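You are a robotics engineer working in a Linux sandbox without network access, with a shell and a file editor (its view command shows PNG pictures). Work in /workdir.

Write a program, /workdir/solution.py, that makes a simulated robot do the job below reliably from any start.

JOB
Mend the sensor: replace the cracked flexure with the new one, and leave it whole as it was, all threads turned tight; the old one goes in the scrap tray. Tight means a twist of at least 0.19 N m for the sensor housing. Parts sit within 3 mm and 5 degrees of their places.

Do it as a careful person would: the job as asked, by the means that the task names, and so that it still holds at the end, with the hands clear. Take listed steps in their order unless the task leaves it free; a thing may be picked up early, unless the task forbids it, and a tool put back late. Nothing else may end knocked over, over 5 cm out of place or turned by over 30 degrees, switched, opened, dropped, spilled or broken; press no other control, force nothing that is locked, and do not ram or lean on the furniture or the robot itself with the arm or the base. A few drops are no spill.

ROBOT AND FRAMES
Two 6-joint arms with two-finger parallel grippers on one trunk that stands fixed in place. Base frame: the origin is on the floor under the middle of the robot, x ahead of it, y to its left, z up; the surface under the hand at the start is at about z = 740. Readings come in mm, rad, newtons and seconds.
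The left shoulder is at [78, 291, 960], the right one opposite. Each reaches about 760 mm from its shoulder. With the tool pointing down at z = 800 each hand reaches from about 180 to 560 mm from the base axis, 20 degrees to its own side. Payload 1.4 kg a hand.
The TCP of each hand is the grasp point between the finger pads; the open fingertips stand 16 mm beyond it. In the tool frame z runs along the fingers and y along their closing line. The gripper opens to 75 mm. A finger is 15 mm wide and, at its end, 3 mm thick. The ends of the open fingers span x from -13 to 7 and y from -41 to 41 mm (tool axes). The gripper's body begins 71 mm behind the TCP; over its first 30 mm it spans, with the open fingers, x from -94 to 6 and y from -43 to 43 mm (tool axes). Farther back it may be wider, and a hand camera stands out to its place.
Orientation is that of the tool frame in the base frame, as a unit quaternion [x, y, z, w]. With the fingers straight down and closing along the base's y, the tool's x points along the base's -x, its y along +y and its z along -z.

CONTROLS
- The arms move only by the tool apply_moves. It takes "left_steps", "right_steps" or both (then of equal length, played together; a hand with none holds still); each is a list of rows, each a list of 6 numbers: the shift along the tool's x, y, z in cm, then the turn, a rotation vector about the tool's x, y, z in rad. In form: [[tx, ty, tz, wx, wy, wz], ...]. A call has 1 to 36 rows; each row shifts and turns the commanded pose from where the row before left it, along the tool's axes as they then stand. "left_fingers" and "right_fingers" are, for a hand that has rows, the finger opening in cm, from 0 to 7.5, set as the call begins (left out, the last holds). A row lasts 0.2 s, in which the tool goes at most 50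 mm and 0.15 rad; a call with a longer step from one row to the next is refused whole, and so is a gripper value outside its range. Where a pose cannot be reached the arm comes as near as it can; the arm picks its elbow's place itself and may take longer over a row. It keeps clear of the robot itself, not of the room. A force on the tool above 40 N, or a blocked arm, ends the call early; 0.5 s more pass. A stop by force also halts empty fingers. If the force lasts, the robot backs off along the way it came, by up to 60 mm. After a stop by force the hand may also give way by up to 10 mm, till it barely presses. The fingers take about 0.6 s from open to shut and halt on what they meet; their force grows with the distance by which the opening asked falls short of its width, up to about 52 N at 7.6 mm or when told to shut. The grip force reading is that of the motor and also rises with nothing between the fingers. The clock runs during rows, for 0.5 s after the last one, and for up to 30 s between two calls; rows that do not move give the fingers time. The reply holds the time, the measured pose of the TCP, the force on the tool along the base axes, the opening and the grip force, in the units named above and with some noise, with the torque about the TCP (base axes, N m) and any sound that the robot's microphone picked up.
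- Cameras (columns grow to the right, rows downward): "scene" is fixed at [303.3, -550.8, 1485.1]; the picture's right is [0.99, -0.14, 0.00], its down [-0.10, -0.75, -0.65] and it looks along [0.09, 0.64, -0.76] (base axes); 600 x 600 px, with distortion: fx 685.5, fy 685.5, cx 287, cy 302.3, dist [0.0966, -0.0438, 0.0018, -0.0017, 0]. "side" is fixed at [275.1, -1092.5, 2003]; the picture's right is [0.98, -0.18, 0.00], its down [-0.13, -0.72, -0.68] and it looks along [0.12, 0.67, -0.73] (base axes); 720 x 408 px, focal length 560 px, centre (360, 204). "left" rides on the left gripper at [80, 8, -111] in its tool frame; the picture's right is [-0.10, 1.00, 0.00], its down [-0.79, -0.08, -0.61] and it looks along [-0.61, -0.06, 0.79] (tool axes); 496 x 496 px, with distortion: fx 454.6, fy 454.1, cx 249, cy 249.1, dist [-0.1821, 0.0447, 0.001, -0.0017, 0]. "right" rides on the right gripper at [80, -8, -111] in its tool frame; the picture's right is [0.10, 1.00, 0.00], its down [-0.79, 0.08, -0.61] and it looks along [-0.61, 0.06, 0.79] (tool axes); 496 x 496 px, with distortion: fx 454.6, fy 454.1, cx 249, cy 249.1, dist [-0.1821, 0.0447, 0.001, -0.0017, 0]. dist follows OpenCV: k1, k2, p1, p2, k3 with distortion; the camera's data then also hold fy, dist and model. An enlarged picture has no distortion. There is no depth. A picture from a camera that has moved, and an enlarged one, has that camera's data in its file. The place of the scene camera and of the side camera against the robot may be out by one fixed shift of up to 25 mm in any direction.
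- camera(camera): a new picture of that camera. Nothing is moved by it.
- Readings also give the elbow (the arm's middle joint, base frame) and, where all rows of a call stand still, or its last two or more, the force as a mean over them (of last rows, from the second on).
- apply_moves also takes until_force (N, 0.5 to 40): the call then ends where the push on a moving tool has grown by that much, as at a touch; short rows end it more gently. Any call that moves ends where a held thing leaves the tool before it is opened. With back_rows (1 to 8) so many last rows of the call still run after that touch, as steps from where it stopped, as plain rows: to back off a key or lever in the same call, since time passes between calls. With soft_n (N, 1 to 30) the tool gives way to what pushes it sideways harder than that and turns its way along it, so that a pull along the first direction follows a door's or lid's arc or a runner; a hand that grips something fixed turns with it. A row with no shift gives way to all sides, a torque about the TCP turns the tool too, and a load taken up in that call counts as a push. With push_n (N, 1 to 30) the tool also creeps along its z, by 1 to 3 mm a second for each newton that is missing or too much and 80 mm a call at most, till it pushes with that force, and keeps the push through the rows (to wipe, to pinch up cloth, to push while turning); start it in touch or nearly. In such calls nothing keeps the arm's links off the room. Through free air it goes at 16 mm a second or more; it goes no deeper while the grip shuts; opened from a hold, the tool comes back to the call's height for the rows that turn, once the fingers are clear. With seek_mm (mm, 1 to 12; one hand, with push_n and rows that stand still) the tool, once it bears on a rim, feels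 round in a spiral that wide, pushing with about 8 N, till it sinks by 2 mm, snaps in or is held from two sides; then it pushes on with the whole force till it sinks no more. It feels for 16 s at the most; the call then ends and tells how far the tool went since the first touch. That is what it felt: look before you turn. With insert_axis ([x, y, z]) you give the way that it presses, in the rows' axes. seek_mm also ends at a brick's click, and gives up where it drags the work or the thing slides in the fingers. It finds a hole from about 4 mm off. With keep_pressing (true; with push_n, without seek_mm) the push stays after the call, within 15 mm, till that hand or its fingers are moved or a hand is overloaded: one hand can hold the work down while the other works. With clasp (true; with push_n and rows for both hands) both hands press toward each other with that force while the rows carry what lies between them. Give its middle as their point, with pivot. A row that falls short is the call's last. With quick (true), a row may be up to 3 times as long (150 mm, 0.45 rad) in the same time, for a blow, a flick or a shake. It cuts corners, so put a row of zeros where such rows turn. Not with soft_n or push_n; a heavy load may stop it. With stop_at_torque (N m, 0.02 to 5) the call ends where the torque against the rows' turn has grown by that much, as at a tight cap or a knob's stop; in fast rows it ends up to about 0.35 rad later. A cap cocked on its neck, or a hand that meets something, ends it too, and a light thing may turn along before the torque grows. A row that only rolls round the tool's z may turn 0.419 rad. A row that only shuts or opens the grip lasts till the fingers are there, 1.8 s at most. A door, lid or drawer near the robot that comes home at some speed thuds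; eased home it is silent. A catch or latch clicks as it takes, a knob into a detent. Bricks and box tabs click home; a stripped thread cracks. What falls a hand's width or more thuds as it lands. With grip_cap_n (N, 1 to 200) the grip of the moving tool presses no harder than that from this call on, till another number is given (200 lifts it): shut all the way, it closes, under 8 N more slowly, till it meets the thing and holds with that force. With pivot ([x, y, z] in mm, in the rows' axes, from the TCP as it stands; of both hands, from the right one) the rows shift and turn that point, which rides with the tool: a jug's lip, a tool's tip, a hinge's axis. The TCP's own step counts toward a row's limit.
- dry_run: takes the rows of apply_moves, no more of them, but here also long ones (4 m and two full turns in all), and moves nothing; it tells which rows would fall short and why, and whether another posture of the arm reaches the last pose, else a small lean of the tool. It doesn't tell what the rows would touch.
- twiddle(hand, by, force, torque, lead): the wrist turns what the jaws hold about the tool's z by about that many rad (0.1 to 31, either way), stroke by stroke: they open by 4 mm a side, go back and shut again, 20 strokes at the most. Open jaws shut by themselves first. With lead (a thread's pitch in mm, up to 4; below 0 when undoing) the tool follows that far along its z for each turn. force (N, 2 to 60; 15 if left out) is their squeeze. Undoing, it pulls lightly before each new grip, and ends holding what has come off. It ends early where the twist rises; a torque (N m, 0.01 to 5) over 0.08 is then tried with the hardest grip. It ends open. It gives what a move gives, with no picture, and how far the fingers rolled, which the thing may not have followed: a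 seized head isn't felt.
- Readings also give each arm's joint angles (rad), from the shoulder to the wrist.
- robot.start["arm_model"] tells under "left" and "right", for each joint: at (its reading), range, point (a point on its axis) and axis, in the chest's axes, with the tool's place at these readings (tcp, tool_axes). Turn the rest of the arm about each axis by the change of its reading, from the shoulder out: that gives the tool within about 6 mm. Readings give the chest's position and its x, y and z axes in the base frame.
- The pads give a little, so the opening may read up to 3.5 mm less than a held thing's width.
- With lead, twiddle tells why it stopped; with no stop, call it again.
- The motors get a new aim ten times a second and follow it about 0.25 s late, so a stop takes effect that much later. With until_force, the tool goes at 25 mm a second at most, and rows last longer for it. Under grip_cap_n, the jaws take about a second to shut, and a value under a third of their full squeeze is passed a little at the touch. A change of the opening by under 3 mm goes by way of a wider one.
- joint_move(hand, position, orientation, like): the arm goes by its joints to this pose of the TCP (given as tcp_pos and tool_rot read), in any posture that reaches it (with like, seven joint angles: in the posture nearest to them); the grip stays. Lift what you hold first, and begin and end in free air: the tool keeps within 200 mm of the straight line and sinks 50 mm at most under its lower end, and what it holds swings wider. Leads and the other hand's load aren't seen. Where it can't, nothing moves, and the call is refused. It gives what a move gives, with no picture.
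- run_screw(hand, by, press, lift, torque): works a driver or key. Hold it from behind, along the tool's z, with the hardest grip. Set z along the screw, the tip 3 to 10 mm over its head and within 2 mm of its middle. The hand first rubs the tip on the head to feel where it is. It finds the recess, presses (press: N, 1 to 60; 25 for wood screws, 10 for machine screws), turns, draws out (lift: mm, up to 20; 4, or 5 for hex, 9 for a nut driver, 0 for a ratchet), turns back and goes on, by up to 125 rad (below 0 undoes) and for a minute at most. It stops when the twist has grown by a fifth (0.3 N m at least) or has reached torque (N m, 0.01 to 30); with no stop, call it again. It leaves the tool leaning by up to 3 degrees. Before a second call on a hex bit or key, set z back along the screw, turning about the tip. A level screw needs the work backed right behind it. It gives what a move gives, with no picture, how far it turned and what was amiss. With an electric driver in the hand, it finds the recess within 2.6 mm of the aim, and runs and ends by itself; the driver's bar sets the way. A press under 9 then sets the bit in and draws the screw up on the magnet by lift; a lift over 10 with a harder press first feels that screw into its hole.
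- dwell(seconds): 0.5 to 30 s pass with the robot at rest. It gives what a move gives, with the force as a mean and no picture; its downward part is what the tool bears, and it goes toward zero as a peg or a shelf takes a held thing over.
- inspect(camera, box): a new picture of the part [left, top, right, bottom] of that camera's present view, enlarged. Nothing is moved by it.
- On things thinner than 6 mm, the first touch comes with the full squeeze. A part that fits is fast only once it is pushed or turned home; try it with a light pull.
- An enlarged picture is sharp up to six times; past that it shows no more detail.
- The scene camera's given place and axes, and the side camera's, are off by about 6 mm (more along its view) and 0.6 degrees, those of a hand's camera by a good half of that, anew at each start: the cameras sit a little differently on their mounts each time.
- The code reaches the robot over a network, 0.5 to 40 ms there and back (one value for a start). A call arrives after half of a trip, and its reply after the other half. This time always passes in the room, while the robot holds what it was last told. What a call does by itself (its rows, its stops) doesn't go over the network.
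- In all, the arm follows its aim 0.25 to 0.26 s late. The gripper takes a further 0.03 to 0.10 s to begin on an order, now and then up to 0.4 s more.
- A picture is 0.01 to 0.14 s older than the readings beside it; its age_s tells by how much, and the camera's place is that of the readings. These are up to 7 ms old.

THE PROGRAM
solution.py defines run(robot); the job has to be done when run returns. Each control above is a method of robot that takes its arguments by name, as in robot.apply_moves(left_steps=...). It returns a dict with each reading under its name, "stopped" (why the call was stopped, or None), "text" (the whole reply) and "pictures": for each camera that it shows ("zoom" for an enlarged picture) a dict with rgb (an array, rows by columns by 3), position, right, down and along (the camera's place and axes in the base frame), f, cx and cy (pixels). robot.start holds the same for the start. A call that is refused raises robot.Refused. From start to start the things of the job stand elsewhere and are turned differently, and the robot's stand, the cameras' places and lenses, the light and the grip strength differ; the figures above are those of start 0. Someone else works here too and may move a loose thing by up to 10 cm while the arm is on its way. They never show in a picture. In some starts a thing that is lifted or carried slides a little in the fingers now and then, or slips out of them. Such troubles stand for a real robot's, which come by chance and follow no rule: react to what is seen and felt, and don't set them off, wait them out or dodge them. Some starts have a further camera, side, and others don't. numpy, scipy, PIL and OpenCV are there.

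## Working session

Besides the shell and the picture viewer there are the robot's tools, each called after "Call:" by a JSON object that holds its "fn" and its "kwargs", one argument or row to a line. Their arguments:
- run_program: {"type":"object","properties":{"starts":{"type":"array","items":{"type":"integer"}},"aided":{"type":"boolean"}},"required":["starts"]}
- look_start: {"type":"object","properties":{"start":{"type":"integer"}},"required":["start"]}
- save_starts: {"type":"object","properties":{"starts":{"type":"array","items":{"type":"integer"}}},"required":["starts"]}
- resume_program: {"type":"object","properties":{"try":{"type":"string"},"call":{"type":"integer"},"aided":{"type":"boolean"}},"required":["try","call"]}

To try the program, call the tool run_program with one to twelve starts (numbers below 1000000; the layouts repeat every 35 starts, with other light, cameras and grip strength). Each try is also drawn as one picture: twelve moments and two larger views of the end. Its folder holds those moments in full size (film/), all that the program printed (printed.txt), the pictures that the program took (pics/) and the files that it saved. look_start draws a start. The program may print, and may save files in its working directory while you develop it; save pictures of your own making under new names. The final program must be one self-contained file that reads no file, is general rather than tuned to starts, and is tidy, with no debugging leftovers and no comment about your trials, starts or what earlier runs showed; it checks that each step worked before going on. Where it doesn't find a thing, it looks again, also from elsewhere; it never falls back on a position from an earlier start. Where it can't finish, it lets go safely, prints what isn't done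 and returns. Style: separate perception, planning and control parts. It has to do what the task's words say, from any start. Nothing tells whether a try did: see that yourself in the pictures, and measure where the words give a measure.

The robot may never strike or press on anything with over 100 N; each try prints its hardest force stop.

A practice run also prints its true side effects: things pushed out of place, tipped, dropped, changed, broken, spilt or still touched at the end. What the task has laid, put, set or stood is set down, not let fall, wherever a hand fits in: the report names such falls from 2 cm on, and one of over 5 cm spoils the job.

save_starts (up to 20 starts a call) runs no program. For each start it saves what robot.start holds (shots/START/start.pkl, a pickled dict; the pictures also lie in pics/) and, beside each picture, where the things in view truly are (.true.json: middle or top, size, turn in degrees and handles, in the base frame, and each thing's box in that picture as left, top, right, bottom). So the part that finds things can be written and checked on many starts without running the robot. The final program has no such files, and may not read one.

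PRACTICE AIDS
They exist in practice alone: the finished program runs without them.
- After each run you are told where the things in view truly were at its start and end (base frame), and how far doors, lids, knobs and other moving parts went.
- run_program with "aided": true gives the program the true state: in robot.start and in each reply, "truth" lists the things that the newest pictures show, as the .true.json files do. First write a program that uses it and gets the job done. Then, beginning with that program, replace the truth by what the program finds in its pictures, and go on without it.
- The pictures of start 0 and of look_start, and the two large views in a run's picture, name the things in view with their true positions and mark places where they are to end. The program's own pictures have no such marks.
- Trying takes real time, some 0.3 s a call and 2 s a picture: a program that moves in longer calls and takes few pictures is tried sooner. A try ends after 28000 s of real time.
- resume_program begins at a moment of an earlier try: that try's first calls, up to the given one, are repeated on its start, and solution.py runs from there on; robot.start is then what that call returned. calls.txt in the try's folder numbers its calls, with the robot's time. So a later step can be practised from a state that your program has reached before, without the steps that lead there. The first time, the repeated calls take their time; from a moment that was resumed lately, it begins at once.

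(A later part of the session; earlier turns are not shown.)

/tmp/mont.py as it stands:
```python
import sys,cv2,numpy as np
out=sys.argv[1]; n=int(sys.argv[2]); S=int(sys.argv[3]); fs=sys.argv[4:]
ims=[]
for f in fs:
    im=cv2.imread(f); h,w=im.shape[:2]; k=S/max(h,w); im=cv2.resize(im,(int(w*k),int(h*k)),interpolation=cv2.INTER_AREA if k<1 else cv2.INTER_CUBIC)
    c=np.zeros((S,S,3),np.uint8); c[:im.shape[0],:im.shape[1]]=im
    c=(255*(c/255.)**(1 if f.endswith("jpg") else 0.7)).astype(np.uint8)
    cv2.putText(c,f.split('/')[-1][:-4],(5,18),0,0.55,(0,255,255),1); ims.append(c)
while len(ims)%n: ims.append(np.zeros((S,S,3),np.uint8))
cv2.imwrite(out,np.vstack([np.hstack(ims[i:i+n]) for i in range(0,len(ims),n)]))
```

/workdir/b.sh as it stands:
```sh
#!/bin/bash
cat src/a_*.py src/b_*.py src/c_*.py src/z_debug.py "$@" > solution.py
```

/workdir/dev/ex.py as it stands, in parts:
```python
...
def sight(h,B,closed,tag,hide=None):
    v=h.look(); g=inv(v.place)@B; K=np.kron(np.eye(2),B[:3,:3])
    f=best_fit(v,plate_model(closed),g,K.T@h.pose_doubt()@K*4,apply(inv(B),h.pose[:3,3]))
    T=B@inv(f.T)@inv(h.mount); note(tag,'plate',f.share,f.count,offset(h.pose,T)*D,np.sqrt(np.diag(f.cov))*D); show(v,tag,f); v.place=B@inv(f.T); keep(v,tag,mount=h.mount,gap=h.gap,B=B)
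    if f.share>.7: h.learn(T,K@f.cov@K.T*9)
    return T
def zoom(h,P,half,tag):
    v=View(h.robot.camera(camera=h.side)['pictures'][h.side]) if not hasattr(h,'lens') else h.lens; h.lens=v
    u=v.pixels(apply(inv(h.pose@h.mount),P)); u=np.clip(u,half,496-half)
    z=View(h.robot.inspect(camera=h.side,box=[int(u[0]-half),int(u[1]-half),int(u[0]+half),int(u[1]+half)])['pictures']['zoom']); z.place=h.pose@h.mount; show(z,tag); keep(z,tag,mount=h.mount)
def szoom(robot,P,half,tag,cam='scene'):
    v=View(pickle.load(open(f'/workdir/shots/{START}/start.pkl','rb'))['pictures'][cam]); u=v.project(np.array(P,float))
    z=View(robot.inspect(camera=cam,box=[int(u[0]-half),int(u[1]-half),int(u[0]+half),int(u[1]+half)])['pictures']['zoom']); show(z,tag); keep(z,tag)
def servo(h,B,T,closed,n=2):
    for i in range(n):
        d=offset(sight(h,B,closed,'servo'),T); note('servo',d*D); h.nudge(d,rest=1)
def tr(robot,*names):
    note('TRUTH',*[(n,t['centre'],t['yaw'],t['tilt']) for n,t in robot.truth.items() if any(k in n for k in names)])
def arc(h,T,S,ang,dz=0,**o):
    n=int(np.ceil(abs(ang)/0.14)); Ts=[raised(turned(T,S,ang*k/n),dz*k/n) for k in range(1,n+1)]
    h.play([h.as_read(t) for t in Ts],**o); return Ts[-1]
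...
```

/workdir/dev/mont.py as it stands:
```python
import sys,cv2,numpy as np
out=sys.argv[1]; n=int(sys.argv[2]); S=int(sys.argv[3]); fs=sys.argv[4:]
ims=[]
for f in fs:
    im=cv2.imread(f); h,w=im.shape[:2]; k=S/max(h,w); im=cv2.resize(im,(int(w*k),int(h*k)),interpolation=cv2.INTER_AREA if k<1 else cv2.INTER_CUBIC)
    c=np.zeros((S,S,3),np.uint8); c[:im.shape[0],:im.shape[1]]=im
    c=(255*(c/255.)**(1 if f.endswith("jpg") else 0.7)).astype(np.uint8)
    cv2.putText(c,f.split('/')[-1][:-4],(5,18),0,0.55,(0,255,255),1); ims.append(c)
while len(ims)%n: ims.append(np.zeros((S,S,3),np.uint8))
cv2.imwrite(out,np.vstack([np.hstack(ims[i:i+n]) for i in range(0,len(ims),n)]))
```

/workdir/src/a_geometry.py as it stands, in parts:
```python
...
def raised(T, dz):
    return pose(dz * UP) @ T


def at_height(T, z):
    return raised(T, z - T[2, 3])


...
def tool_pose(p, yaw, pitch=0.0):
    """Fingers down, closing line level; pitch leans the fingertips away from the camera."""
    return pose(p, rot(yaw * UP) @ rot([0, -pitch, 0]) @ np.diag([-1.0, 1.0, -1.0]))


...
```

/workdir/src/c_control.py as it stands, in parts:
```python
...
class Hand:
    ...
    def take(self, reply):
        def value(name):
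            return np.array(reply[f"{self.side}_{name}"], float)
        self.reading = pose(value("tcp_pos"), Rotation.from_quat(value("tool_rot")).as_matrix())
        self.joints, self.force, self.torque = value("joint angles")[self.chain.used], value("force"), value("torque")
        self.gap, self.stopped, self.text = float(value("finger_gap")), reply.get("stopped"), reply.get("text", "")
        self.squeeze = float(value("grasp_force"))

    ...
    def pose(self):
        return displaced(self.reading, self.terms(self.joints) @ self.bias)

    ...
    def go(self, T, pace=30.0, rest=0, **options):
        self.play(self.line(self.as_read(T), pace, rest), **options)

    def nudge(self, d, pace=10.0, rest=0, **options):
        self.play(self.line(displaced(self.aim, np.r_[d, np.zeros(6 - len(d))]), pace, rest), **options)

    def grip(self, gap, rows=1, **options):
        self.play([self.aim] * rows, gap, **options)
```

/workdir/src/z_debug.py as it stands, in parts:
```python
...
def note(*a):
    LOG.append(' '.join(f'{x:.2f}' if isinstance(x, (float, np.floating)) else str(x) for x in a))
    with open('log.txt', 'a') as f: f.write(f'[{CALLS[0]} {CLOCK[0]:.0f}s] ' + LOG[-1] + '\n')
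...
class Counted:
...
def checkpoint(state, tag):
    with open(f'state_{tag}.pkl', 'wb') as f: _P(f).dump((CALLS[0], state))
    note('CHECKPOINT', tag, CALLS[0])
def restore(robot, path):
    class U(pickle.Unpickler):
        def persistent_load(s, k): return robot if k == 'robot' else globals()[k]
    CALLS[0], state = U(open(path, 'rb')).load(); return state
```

View /tmp/m.png

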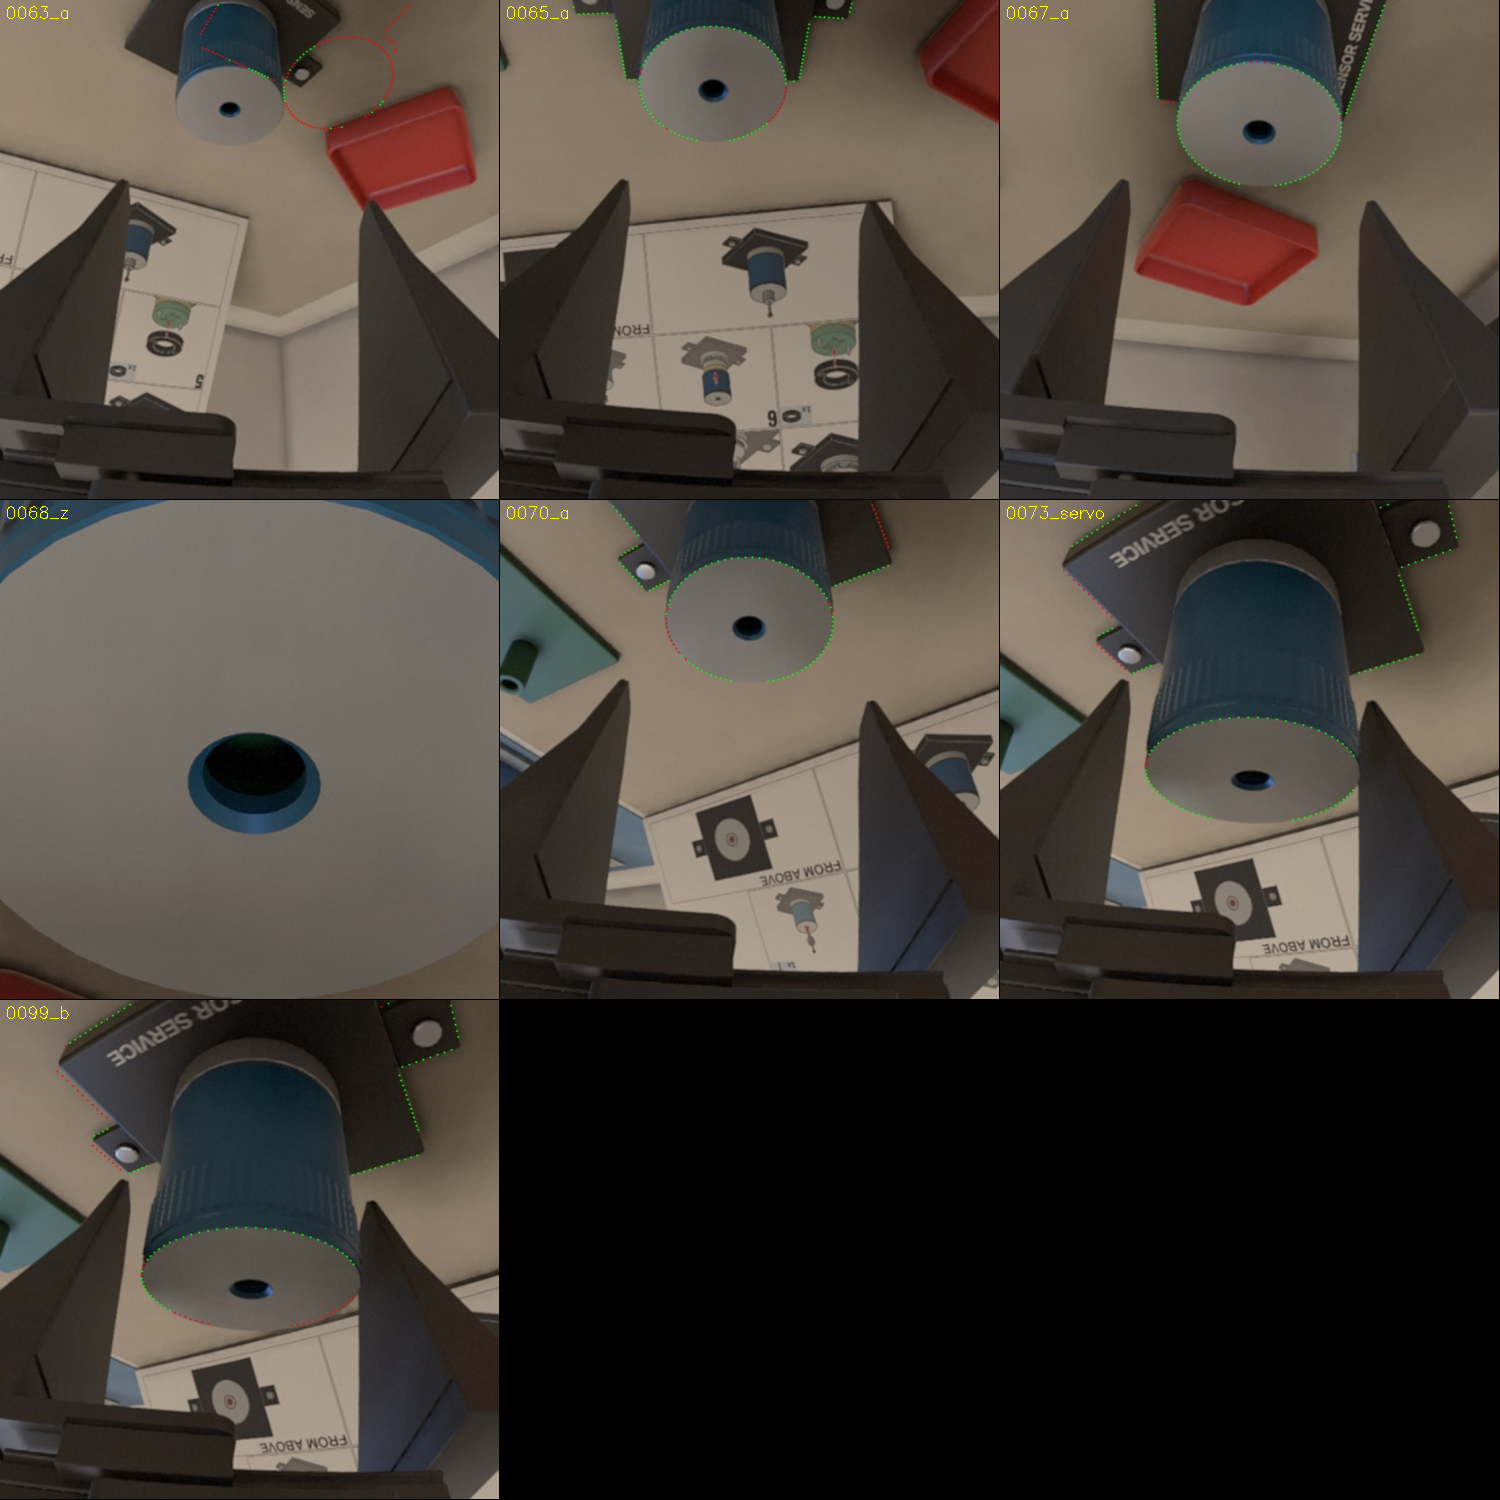

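```bash
cd /workdir; cat > dev/e7.py <<'EOF'
def run(robot):
    robot=Counted(robot); S=np.array([375,40,740.]); B=pose(S)
    L,R=restore(robot,'/workdir/runs/009_start0/state_e.pkl'); L.take(robot.start); R.take(robot.start)
    T0=tool_pose(S+[0,0,70],-0.6,.35)
    for k in range(8):
        R.go(T0,rest=1)
        R.grip(0,rows=6,grip_cap_n=25); T=T0
        T=arc(R,T,S,2.4); z0=R.reading[2,3]
        R.go(raised(T,8),3,rest=2); dz=R.reading[2,3]-z0
        robot.camera(camera='scene'); tr(robot,'housing'); note('rise',dz)
        if dz>5: break
        R.go(T,rest=1)
        R.grip(75,rows=3); arc(R,T,S,-2.4)
    checkpoint((L,R),'f')
    R.go(raised(T,30),5); sight(R,B,False,'b'); zoom(R,S+[0,0,30],90,'z')
    R.go(raised(T,75),5); sight(R,B,False,'b'); szoom(robot,S+[0,0,60],60,'sc'); tr(robot,'')
    checkpoint((L,R),'g')
EOF
./b.sh dev/ex.py dev/e7.py
```

```text
(no output)
```

Call:
{"fn": "resume_program", "kwargs": {
  "try": "009_start0",
  "call": 99,
  "aided": true
}}

```text
start 0: the program ran to its end; ended at 228 s after 51 calls; force stops 0; side effects: sensor housing is still touched; sensor stylus is still touched; picture: runs/010_start0/film.png
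truly, at the start (base frame, mm): new flexure middle [312.0, -195.0, 746.0], turned 34.0 degrees; stylus middle [375.0, 40.0, 821.0], turned -90.0 degrees; sensor housing middle [375.0, 40.0, 793.0], turned -90.0 degrees; scrap tray top [381.0, 227.0, 744.0], turned -113.0 degrees; green spares board middle [335.0, -125.0, 758.0], turned -90.0 degrees; scrap tray middle [381.0, 227.0, 752.0], turned -113.0 degrees; pattern projector middle [210.0, -275.0, 771.0], turned -90.0 degrees; diffuser ring middle [292.0, -282.0, 751.0], turned -90.0 degrees; ring light middle [380.0, -282.0, 752.0], turned -90.0 degrees; marker ball middle [200.0, -340.0, 761.0], turned -90.0 degrees; grey projector board middle [340.0, -320.0, 748.0], turned -90.0 degrees; knurled nut middle [255.0, -365.0, 754.0], turned -90.0 degrees; spacer middle [310.0, -365.0, 761.0], turned -90.0 degrees; camera middle [465.0, -282.0, 766.0], turned -90.0 degrees; lens cap middle [385.0, -362.0, 752.0], turned -90.0 degrees; long lens middle [465.0, -360.0, 774.0], turned -90.0 degrees
truly, at the end (base frame, mm): new flexure middle [312.0, -195.0, 746.0], turned 34.0 degrees; brass spacer middle [375.0, 40.0, 789.0], turned -90.0 degrees; gauge board middle [375.0, 40.0, 800.0], turned -90.0 degrees; pressure ring middle [375.0, 40.0, 811.0], turned -90.0 degrees; stylus middle [259.0, 297.0, 929.0], turned 3.0 degrees; sensor housing middle [375.0, 43.0, 869.0], turned -69.0 degrees; cracked flexure middle [375.0, 40.0, 778.0], turned -90.0 degrees; green spares board middle [335.0, -125.0, 758.0], turned -90.0 degrees; scrap tray middle [381.0, 227.0, 752.0], turned -113.0 degrees; force sensor leaflet middle [676.0, -4.0, 873.0], turned -81.0 degrees; ring light middle [380.0, -282.0, 752.0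], turned -90.0 degrees; camera middle [465.0, -282.0, 766.0], turned -90.0 degrees; diffuser ring middle [292.0, -282.0, 751.0], turned -90.0 degrees; pattern projector middle [210.0, -275.0, 771.0], turned -90.0 degrees; grey projector board middle [340.0, -320.0, 748.0], turned -90.0 degrees; lens cap middle [385.0, -362.0, 752.0], turned -90.0 degrees
```

```bash
cd /workdir; cat runs/010_start0/trace.txt runs/010_start0/log.txt; python3 dev/mont.py /tmp/m.png 2 700 runs/010_start0/dbg/*.jpg
```

```text
[100 135s] r  right_steps=2 p=[374.   39.6 807.6] lag=[-0.8 -0.2 -1. ] yaw=-34 F=[ 0.1 -0.3 -0.9] T=[0.05 0.03 0.06] gap=74.9 sq=0.1  
[101 138s] r  right_steps=6 grip_cap_n=25 right_fingers=0.0 p=[375.5  40.3 808.3] lag=[ 0.6  0.5 -0.4] yaw=-34 F=[ 0.5 -0.9 -0.7] T=[ 0.24 -0.16  0.05] gap=57.3 sq=26.3  
[102 142s] r  right_steps=18 p=[374.7  41.8 808.1] lag=[-0.4  1.9 -1. ] yaw=102 F=[-4.2 -2.3 -0.2] T=[-0.22  0.48 -0.08] gap=57.3 sq=25.9  
[103 143s] r  right_steps=5 p=[375.7  41.9 809.7] lag=[ 0.5  1.9 -7.4] yaw=102 F=[ -6.6  -3.6 -11.4] T=[-0.04  0.17 -0.11] gap=57.3 sq=25.8  
[105 144s] r  right_steps=2 p=[375.3  41.4 808.6] lag=[ 0.2  1.5 -0.5] yaw=102 F=[3.6 4.5 0.7] T=[-0.27  0.44 -0.05] gap=57.3 sq=26.3  
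[106 146s] r  right_steps=3 right_fingers=7.5 p=[374.5  40.3 808.3] lag=[-0.6  0.4 -0.8] yaw=103 F=[ 0.4  1.3 -1.6] T=[ 0.05  0.01 -0.03] gap=74.9 sq=0.0  
[107 150s] r  right_steps=18 p=[373.1  38.8 807.5] lag=[-1.7 -1.  -1. ] yaw=-34 F=[ 4.3  5.4 -1.5] T=[-0.01  0.1   0.03] gap=74.9 sq=0.0  
[108 151s] r  right_steps=2 p=[372.9  39.1 807.3] lag=[-1.9 -0.7 -1.2] yaw=-34 F=[-1.3 -1.8 -1.1] T=[0.01 0.07 0.  ] gap=74.9 sq=0.0  
[109 154s] r  right_steps=6 grip_cap_n=25 right_fingers=0.0 p=[375.1  40.9 808.6] lag=[ 0.2  1.1 -0.1] yaw=-34 F=[-4.3 -4.3  0.7] T=[ 0.32 -0.15  0.06] gap=57.3 sq=24.4  
[110 158s] r  right_steps=18 p=[374.7  41.8 808.6] lag=[-0.4  1.9 -0.5] yaw=102 F=[-7.1 -3.8 -0.7] T=[ 0.12 -0.13 -0.08] gap=57.3 sq=24.3  
[111 160s] r  right_steps=5 p=[375.   42.  810.5] lag=[-0.2  2.  -6.6] yaw=103 F=[ -4.   -3.1 -11.2] T=[ 0.08  0.04 -0.07] gap=57.3 sq=23.6  
[113 160s] r  right_steps=2 p=[374.4  42.  809. ] lag=[-0.7  2.1 -0.1] yaw=103 F=[5.5 6.3 2.2] T=[-0.22  0.38  0.01] gap=57.3 sq=24.1  
[114 162s] r  right_steps=3 right_fingers=7.5 p=[374.1  41.1 809. ] lag=[-1.   1.2 -0. ] yaw=103 F=[-0.4  0.1 -0.3] T=[ 0.09  0.01 -0.03] gap=74.9 sq=0.0  
[115 166s] r  right_steps=18 p=[374.1  40.1 808.8] lag=[-0.8  0.4  0.2] yaw=-34 F=[-1.2 -2.6  1.4] T=[0.01 0.08 0.07] gap=74.9 sq=0.1  
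[116 167s] r  right_steps=2 p=[373.9  40.2 808.7] lag=[-0.9  0.4  0.1] yaw=-34 F=[-2.2 -2.8  0.3] T=[0.04 0.01 0.01] gap=74.9 sq=0.1  
[117 170s] r  right_steps=6 grip_cap_n=25 right_fingers=0.0 p=[374.8  41.  808.1] lag=[-0.   1.2 -0.5] yaw=-34 F=[-3.4 -6.4 -1.1] T=[ 0.29 -0.13  0.02] gap=57.6 sq=25.7  
[118 174s] r  right_steps=18 p=[375.2  41.8 807.9] lag=[ 0.1  1.9 -1.2] yaw=102 F=[-6.3 -4.1 -0.4] T=[ 0.06 -0.02 -0.05] gap=57.6 sq=25.4  
[119 175s] r  right_steps=5 p=[375.1  42.3 809.9] lag=[-0.1  2.3 -7.2] yaw=103 F=[ 0.6  2.1 -8.9] T=[-0.03  0.17 -0.1 ] gap=57.6 sq=24.7  
[121 176s] r  right_steps=2 p=[374.5  41.8 808.4] lag=[-0.6  1.9 -0.7] yaw=103 F=[6.1 6.  1.3] T=[-0.18  0.36 -0.02] gap=57.6 sq=25.5  
[122 178s] r  right_steps=3 right_fingers=7.5 p=[374.   41.2 807.9] lag=[-1.1  1.3 -1.1] yaw=103 F=[1.1 2.7 0.9] T=[ 0.07  0.02 -0.06] gap=74.6 sq=0.1  
[123 182s] r  right_steps=18 p=[374.8  39.5 809.5] lag=[-0.1 -0.3  0.9] yaw=-34 F=[2.1 1.4 1.1] T=[-0.05  0.01  0.  ] gap=74.6 sq=0.0  
[124 183s] r  right_steps=2 p=[374.5  39.4 809.2] lag=[-0.4 -0.4  0.6] yaw=-34 F=[1.  0.4 0.4] T=[-0.01 -0.05  0.05] gap=74.6 sq=0.0  
[125 186s] r  right_steps=6 grip_cap_n=25 right_fingers=0.0 p=[374.9  40.9 807.7] lag=[-0.   1.1 -0.9] yaw=-35 F=[-2.3 -3.   0. ] T=[ 0.28 -0.17  0.  ] gap=57.3 sq=25.2  
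[126 190s] r  right_steps=18 p=[374.2  42.2 807.6] lag=[-0.9  2.2 -1.4] yaw=102 F=[-7.4 -4.9  0.9] T=[ 0.11  0.03 -0.1 ] gap=57.3 sq=25.5  
[127 192s] r  right_steps=5 p=[375.1  41.6 809.3] lag=[-0.1  1.6 -7.8] yaw=103 F=[ 7.2  8.1 -8.4] T=[-0.23  0.39 -0.08] gap=57.3 sq=25.0  
[129 193s] r  right_steps=2 p=[374.8  41.4 807.9] lag=[-0.3  1.5 -1.2] yaw=103 F=[ 6.8  6.9 -0.5] T=[-0.28  0.45 -0.02] gap=57.3 sq=25.5  
[130 194s] r  right_steps=3 right_fingers=7.5 p=[373.3  40.6 807.9] lag=[-1.8  0.7 -1.1] yaw=103 F=[ 0.9  2.1 -0.5] T=[ 0.06  0.   -0.03] gap=74.9 sq=0.1  
[131 198s] r  right_steps=18 p=[373.9  39.7 808.1] lag=[-0.9 -0.1 -0.5] yaw=-34 F=[1.5 2.1 0.7] T=[-0.05  0.    0.03] gap=74.9 sq=0.1  
[132 199s] r  right_steps=2 p=[373.8  39.6 807.9] lag=[-1.  -0.2 -0.7] yaw=-34 F=[0.4 0.1 1.9] T=[-0.02  0.    0.02] gap=74.9 sq=0.0  
[133 202s] r  right_steps=6 grip_cap_n=25 right_fingers=0.0 p=[375.   40.7 806.9] lag=[ 0.1  0.9 -1.7] yaw=-34 F=[-0.7 -0.5 -0.1] T=[-0.09  0.09 -0.04] gap=57.3 sq=26.1  
[134 206s] r  right_steps=18 p=[374.7  41.3 808.8] lag=[-0.4  1.4 -0.3] yaw=103 F=[ 3.6  3.1 -0.7] T=[-0.09 -0.02 -0.07] gap=57.3 sq=25.6  
[135 207s] r  right_steps=5 p=[373.8  40.9 813.3] lag=[-1.3  0.9 -3.7] yaw=103 F=[ 0.4  1.  -2.9] T=[ 0.   -0.07 -0.03] gap=57.3 sq=25.4  
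[137 208s] r  right_steps=2 p=[374.2  41.2 808.6] lag=[-0.9  1.2 -0.5] yaw=103 F=[0.9 2.  0.2] T=[-0.04  0.04 -0.05] gap=57.3 sq=25.7  
[138 210s] r  right_steps=3 right_fingers=7.5 p=[372.8  39.7 807.8] lag=[-2.3 -0.3 -1.1] yaw=103 F=[-1.8 -1.4  0.3] T=[-0.02  0.01 -0.03] gap=74.9 sq=0.0  
[139 214s] r  right_steps=18 p=[373.2  41.2 808.8] lag=[-1.6  1.4  0.3] yaw=-34 F=[-3.9 -5.2 -0.1] T=[0.07 0.   0.02] gap=74.9 sq=0.1  
[140 215s] r  right_steps=2 p=[373.2  41.4 808.9] lag=[-1.6  1.6  0.3] yaw=-34 F=[-3.5 -5.1 -0.1] T=[0.06 0.03 0.02] gap=74.9 sq=0.0  
[141 218s] r  right_steps=6 grip_cap_n=25 right_fingers=0.0 p=[373.7  41.9 806.9] lag=[-1.1  2.1 -1.7] yaw=-34 F=[-3.3 -6.1 -1. ] T=[ 0.41 -0.26  0.06] gap=57.3 sq=24.4  
[142 222s] r  right_steps=18 p=[374.3  38.3 808.1] lag=[-0.7 -1.7 -0.9] yaw=100 F=[-4.  -4.1  0.6] T=[-0.06 -0.07 -0.48] gap=57.6 sq=26.2  
[143 223s] r  right_steps=5 p=[374.3  38.5 813.3] lag=[-0.8 -1.4 -3.6] yaw=102 F=[ 0.1 -0.8 -4.1] T=[-0.06 -0.08 -0.06] gap=57.3 sq=24.7  
[145 225s] r  right_steps=5 p=[373.8  38.9 834.1] lag=[-1.3 -1.1 -4.7] yaw=103 F=[ 0.5  0.  -3.3] T=[-0.03 -0.08 -0.02] gap=57.3 sq=24.8  
[148 228s] r  right_steps=10 p=[374.4  39.3 880.3] lag=[-0.7 -0.6 -3.6] yaw=103 F=[ 2.6  0.3 -3.3] T=[-0.01 -0.08 -0.04] gap=57.3 sq=24.9  
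[104 143s] TRUTH ('sensor housing', [375.0, 40.0, 795.0], 97.0, 0)
[104 143s] rise 1.60
[112 160s] TRUTH ('sensor housing', [375.0, 40.0, 796.0], -125.0, 0)
[112 160s] rise 1.90
[120 175s] TRUTH ('sensor housing', [375.0, 40.0, 796.0], 12.0, 0)
[120 175s] rise 2.00
[128 192s] TRUTH ('sensor housing', [375.0, 40.0, 797.0], 149.0, 0)
[128 192s] rise 1.60
[136 207s] TRUTH ('sensor housing', [374.0, 39.0, 803.0], -73.0, 1)
[136 207s] rise 4.60
[144 223s] TRUTH ('sensor housing', [375.0, 40.0, 802.0], -69.0, 0)
[144 223s] rise 5.30
[144 223s] CHECKPOINT f 144
[146 225s] b plate 1.00 62 [ 1.73 -2.84 -1.07 -0.13 -0.01 -0.15] [0.84 0.82 0.28 0.24 0.52 0.1 ]
[149 228s] b plate 1.00 40 [ 0.92 -0.55 -0.73  0.05 -0.19  0.03] [1.2  1.31 0.4  0.48 0.5  0.21]
[150 228s] TRUTH ('new flexure', [312.0, -195.0, 746.0], 34.0, 0) ('gauge board', [375.0, 40.0, 800.0], -90.0, 0) ('pressure ring', [375.0, 40.0, 811.0], -90.0, 0) ('stylus', [259.0, 297.0, 929.0], 3.0, 1) ('sensor housing', [375.0, 43.0, 869.0], -69.0, 0) ('green spares board', [335.0, -125.0, 758.0], -90.0, 0) ('scrap tray', [381.0, 227.0, 752.0], -113.0, 0) ('force sensor leaflet', [676.0, -4.0, 873.0], -81.0, 0) ('ring light', [380.0, -282.0, 752.0], -90.0, 0) ('camera', [465.0, -282.0, 766.0], -90.0, 0) ('diffuser ring', [292.0, -282.0, 751.0], -90.0, 0) ('pattern projector', [210.0, -275.0, 771.0], -90.0, 0) ('grey projector board', [340.0, -320.0, 748.0], -90.0, 0) ('lens cap', [385.0, -362.0, 752.0], -90.0, 0) ('long lens', [465.0, -360.0, 774.0], -90.0, 0) ('spacer', [310.0, -365.0, 761.0], -90.0, 0) ('brass spacer', [375.0, 40.0, 789.0], -90.0, 0) ('cracked flexure', [375.0, 40.0, 778.0], -90.0, 0)
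[150 228s] CHECKPOINT g 150
```

View /tmp/m.png

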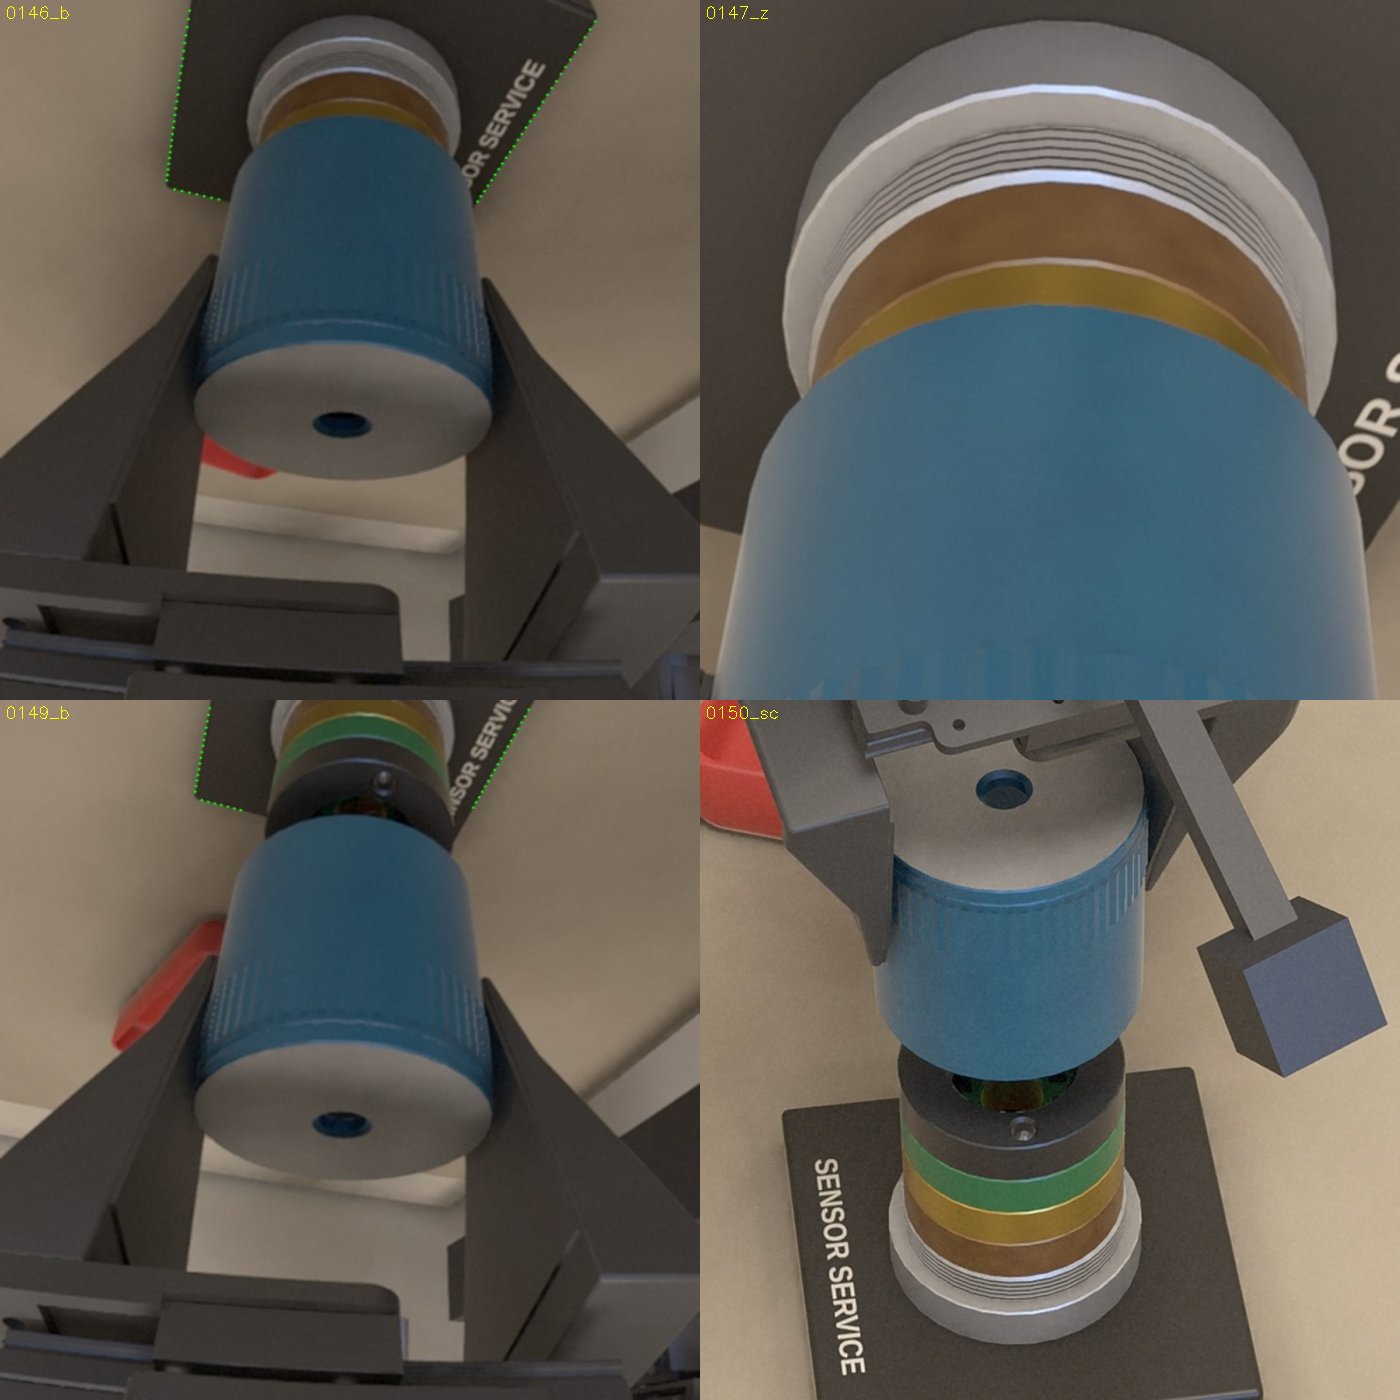

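```bash
cd /workdir; cat > dev/e8.py <<'EOF'
def run(robot):
    robot=Counted(robot); S=np.array([375,40,740.]); B=pose(S)
    L,R=restore(robot,'/workdir/runs/010_start0/state_g.pkl'); L.take(robot.start); R.take(robot.start)
    P=np.array([260,-30,740.])
    T=tool_pose(P+[0,0,142],1.0,.35); R.go(T); R.go(at_height(T,800),20)
    for z in (792,788,785,782,779,776): R.go(at_height(T,z),3,rest=2)
    R.grip(75,rows=3); R.go(at_height(T,880)); 
    for yaw,pitch,z in ((0,0,110),(1.57,0.2,100),(0.6,0.3,95),(-0.5,-0.15,110)):
        R.go(tool_pose(S+[0,0,z],yaw,pitch),rest=1); sight(R,B,False,'s'); zoom(R,S+[0,0,55],110,'z')
    zoom(R,S+[0,19.5,75],42,'z');zoom(R,S+[0,-19.5,75],42,'z')
    checkpoint((L,R),'h')
    T=tool_pose(S+[0,0,45.5+16.5],0,.35); R.go(raised(T,40),gap=66,rest=1); R.go(T,10,rest=1); servo(R,B,T,False,2); zoom(R,S+[0,0,55],120,'z')
    checkpoint((L,R),'i')
    R.grip(0,rows=6,grip_cap_n=20); R.nudge(np.array([0,0,15.]),4); zoom(R,S+[0,0,55],120,'z'); tr(robot,'ring','brass','gauge','cracked')
    R.nudge(np.array([0,0,35.]),4); zoom(R,S+[0,0,75],120,'z'); szoom(robot,S+[0,0,60],50,'sc'); tr(robot,'ring','brass','gauge','cracked')
    checkpoint((L,R),'j')
EOF
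./b.sh dev/ex.py dev/e8.py
```

```text
(no output)
```

Call:
{"fn": "resume_program", "kwargs": {
  "try": "010_start0",
  "call": 150,
  "aided": true
}}

```text
start 0: the program ran to its end; ended at 266 s after 37 calls; force stops 0; side effects: sensor spacer is still touched; sensor board is still touched; sensor stylus is still touched; picture: runs/011_start0/film.png
truly, at the start (base frame, mm): new flexure middle [312.0, -195.0, 746.0], turned 34.0 degrees; stylus middle [375.0, 40.0, 821.0], turned -90.0 degrees; sensor housing middle [375.0, 40.0, 793.0], turned -90.0 degrees; scrap tray top [381.0, 227.0, 744.0], turned -113.0 degrees; green spares board middle [335.0, -125.0, 758.0], turned -90.0 degrees; scrap tray middle [381.0, 227.0, 752.0], turned -113.0 degrees; pattern projector middle [210.0, -275.0, 771.0], turned -90.0 degrees; diffuser ring middle [292.0, -282.0, 751.0], turned -90.0 degrees; ring light middle [380.0, -282.0, 752.0], turned -90.0 degrees; marker ball middle [200.0, -340.0, 761.0], turned -90.0 degrees; grey projector board middle [340.0, -320.0, 748.0], turned -90.0 degrees; knurled nut middle [255.0, -365.0, 754.0], turned -90.0 degrees; spacer middle [310.0, -365.0, 761.0], turned -90.0 degrees; camera middle [465.0, -282.0, 766.0], turned -90.0 degrees; lens cap middle [385.0, -362.0, 752.0], turned -90.0 degrees; long lens middle [465.0, -360.0, 774.0], turned -90.0 degrees
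truly, at the end (base frame, mm): new flexure middle [312.0, -195.0, 746.0], turned 34.0 degrees; brass spacer middle [375.0, 39.0, 834.0], turned -90.0 degrees; gauge board middle [375.0, 39.0, 845.0], turned -90.0 degrees; pressure ring middle [375.0, 39.0, 856.0], turned -90.0 degrees; stylus middle [259.0, 297.0, 929.0], turned 3.0 degrees; sensor housing middle [260.0, -29.0, 769.0], turned -114.0 degrees; cracked flexure middle [375.0, 40.0, 778.0], turned -90.0 degrees; scrap tray top [381.0, 227.0, 744.0], turned -113.0 degrees; green spares board middle [335.0, -125.0, 758.0], turned -90.0 degrees; scrap tray middle [381.0, 227.0, 752.0], turned -113.0 degrees; force sensor leaflet middle [676.0, -4.0, 873.0], turned -81.0 degrees; ring light middle [380.0, -282.0, 752.0], turned -90.0 degrees; camera middle [465.0, -282.0, 766.0], turned -90.0 degrees; diffuser ring middle [292.0, -282.0, 751.0], turned -90.0 degrees; pattern projector middle [210.0, -275.0, 771.0], turned -90.0 degrees; grey projector board middle [340.0, -320.0, 748.0], turned -90.0 degrees
```

```bash
cd /workdir; cat runs/011_start0/trace.txt runs/011_start0/log.txt; python3 dev/mont.py /tmp/m.png 4 500 runs/011_start0/dbg/*_z.jpg runs/011_start0/dbg/*_sc.jpg
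```

```text
[151 230s] r  right_steps=7 p=[257.9 -29.5 878.1] lag=[-2.5  0.6 -2.6] yaw=58 F=[ 3.8  5.  -1. ] T=[-0.09  0.05  0.04] gap=57.3 sq=25.0  
[152 231s] r  right_steps=5 p=[258.2 -31.5 798.4] lag=[-2.2 -1.3 -0.4] yaw=57 F=[-1.4 -0.6  0.7] T=[-0.02  0.04 -0.04] gap=57.3 sq=24.6  
[153 233s] r  right_steps=5 p=[257.6 -30.8 790.9] lag=[-2.8 -0.6  0. ] yaw=57 F=[-0.4  0.1  0.7] T=[-0.09  0.05  0.02] gap=57.3 sq=24.7  
[154 234s] r  right_steps=4 p=[257.6 -30.9 787.2] lag=[-2.7 -0.8  0.4] yaw=57 F=[0.2 0.6 0.6] T=[-0.04  0.08 -0.01] gap=57.3 sq=25.0  
[155 236s] r  right_steps=3 p=[257.7 -30.9 783.7] lag=[-2.6 -0.7 -0. ] yaw=57 F=[-2.2 -2.4  0.2] T=[-0.02  0.01 -0.02] gap=57.3 sq=24.8  
[156 237s] r  right_steps=3 p=[257.1 -31.  780.3] lag=[-3.2 -0.9 -0.5] yaw=57 F=[-1.  -0.8  1. ] T=[-0.02  0.07  0.01] gap=57.3 sq=24.6  
[157 238s] r  right_steps=3 p=[257.3 -31.1 777.7] lag=[-3.1 -0.9 -0.1] yaw=57 F=[-0.1 -0.3  2.3] T=[-0.06  0.11  0.  ] gap=57.3 sq=24.8  
[158 239s] r  right_steps=3 p=[257.5 -31.  776.8] lag=[-2.9 -0.8  2. ] yaw=57 F=[-1.6 -3.  11.7] T=[0.16 0.18 0.  ] gap=57.3 sq=25.2  
[159 240s] r  right_steps=3 right_fingers=7.5 p=[257.2 -32.  773.8] lag=[-3.2 -1.9 -0.9] yaw=57 F=[-2.4 -2.5  1.2] T=[ 0.    0.01 -0.03] gap=74.9 sq=0.0  
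[160 242s] r  right_steps=4 p=[258.8 -29.9 876.7] lag=[-1.5  0.2 -2.2] yaw=57 F=[ 2.2  1.9 -1.8] T=[0.02 0.04 0.05] gap=74.9 sq=0.0  
[161 244s] r  right_steps=10 p=[373.4  38.6 849.8] lag=[-1.2 -1.   1.2] yaw=-0 F=[3.7 2.6 0.2] T=[-0.05  0.02  0.03] gap=74.9 sq=0.0  
[164 248s] r  right_steps=15 p=[374.1  39.2 839.7] lag=[-1.5 -1.3  0.1] yaw=89 F=[4.5 3.5 0.7] T=[-0.04 -0.04 -0.03] gap=74.9 sq=0.0  
[167 251s] r  right_steps=10 p=[372.1  39.2 833.3] lag=[-3.4 -1.3 -1.1] yaw=35 F=[-0.4 -0.7 -1.4] T=[0.02 0.04 0.02] gap=74.9 sq=0.0  
[170 254s] r  right_steps=11 p=[375.2  39.6 850. ] lag=[-0.5 -1.4  1. ] yaw=-28 F=[-6.7 -3.7  0.1] T=[-0.03 -0.06  0.08] gap=74.9 sq=0.1  
[175 256s] r  right_steps=7 right_fingers=6.6 p=[372.5  41.7 840.5] lag=[-2.9  1.1 -0.7] yaw=-1 F=[ 4.1  3.5 -0.4] T=[ 0.02  0.03 -0.01] gap=65.9 sq=0.1  
[176 258s] r  right_steps=6 p=[371.9  41.  802.1] lag=[-3.4  0.5  1.1] yaw=-0 F=[1.8 1.1 1. ] T=[0.   0.06 0.01] gap=65.9 sq=0.0  
[178 259s] r  right_steps=2 p=[375.9  39.4 802.1] lag=[-3.4  0.3  1.1] yaw=-0 F=[-4.1 -2.9  0. ] T=[ 0.03  0.07 -0.05] gap=65.9 sq=0.2  
[180 260s] r  right_steps=2 p=[375.6  39.6 802.2] lag=[-4.2  0.8  1.1] yaw=-0 F=[-3.8 -2.8  1.2] T=[-0.02  0.02 -0.03] gap=65.9 sq=0.0  
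[182 262s] r  right_steps=6 grip_cap_n=20 right_fingers=0.0 p=[376.5  39.2 802. ] lag=[-3.3  0.4  0.9] yaw=-0 F=[1.6 2.  2.1] T=[-0.04  0.05 -0.01] gap=49.6 sq=19.6  
[183 264s] r  right_steps=4 p=[376.1  39.3 813.4] lag=[-3.7  0.7 -2.5] yaw=-0 F=[ 0.2 -0.4 -3.2] T=[ 0.05 -0.04  0.01] gap=49.6 sq=19.5  
[185 266s] r  right_steps=9 p=[376.5  38.4 846.6] lag=[-3.6  0.  -3.8] yaw=-0 F=[-2.4 -2.7 -3.4] T=[ 0.06  0.   -0.01] gap=49.6 sq=19.3  
[162 244s] s plate 1.00 97 [ 4.27  5.66  5.4   0.91 -1.3   0.29] [0.48 0.38 0.15 0.19 0.25 0.06]
[165 248s] s plate 1.00 70 [-0.26 -1.47 -2.08  0.13  0.12 -0.2 ] [0.96 0.67 0.1  0.21 0.54 0.06]
[168 251s] s plate 0.97 68 [-0.25  0.14 -0.99  0.51  0.02 -0.47] [0.33 0.3  0.13 0.15 0.21 0.12]
[171 254s] s plate 0.99 114 [-3.08 -4.28 -3.3   0.15 -0.42  0.48] [0.57 0.39 0.16 0.2  0.3  0.05]
[174 254s] CHECKPOINT h 174
[177 258s] servo plate 1.00 82 [-0.95  0.31 -0.09 -0.07 -0.26  0.16] [0.17 0.1  0.06 0.07 0.13 0.05]
[177 258s] servo [ 4.04 -1.3  -0.05  0.06 -0.21  0.27]
[179 259s] servo plate 1.00 82 [-1.71  1.09 -0.15 -0.14 -0.12  0.34] [0.17 0.1  0.06 0.08 0.13 0.05]
[179 259s] servo [ 0.83 -0.52  0.04 -0.03  0.05 -0.18]
[181 260s] CHECKPOINT i 181
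[184 264s] TRUTH ('brass spacer', [375.0, 40.0, 801.0], -90.0, 0) ('gauge board', [375.0, 40.0, 812.0], -90.0, 0) ('pressure ring', [375.0, 40.0, 823.0], -90.0, 0) ('cracked flexure', [375.0, 40.0, 778.0], -90.0, 0) ('diffuser ring', [292.0, -282.0, 751.0], -90.0, 0) ('ring light', [380.0, -282.0, 752.0], -90.0, 0)
[187 266s] TRUTH ('brass spacer', [375.0, 39.0, 834.0], -90.0, 0) ('gauge board', [375.0, 39.0, 845.0], -90.0, 0) ('pressure ring', [375.0, 39.0, 856.0], -90.0, 0) ('cracked flexure', [375.0, 40.0, 778.0], -90.0, 0) ('diffuser ring', [292.0, -282.0, 751.0], -90.0, 0) ('ring light', [380.0, -282.0, 752.0], -90.0, 0)
[187 266s] CHECKPOINT j 187
```

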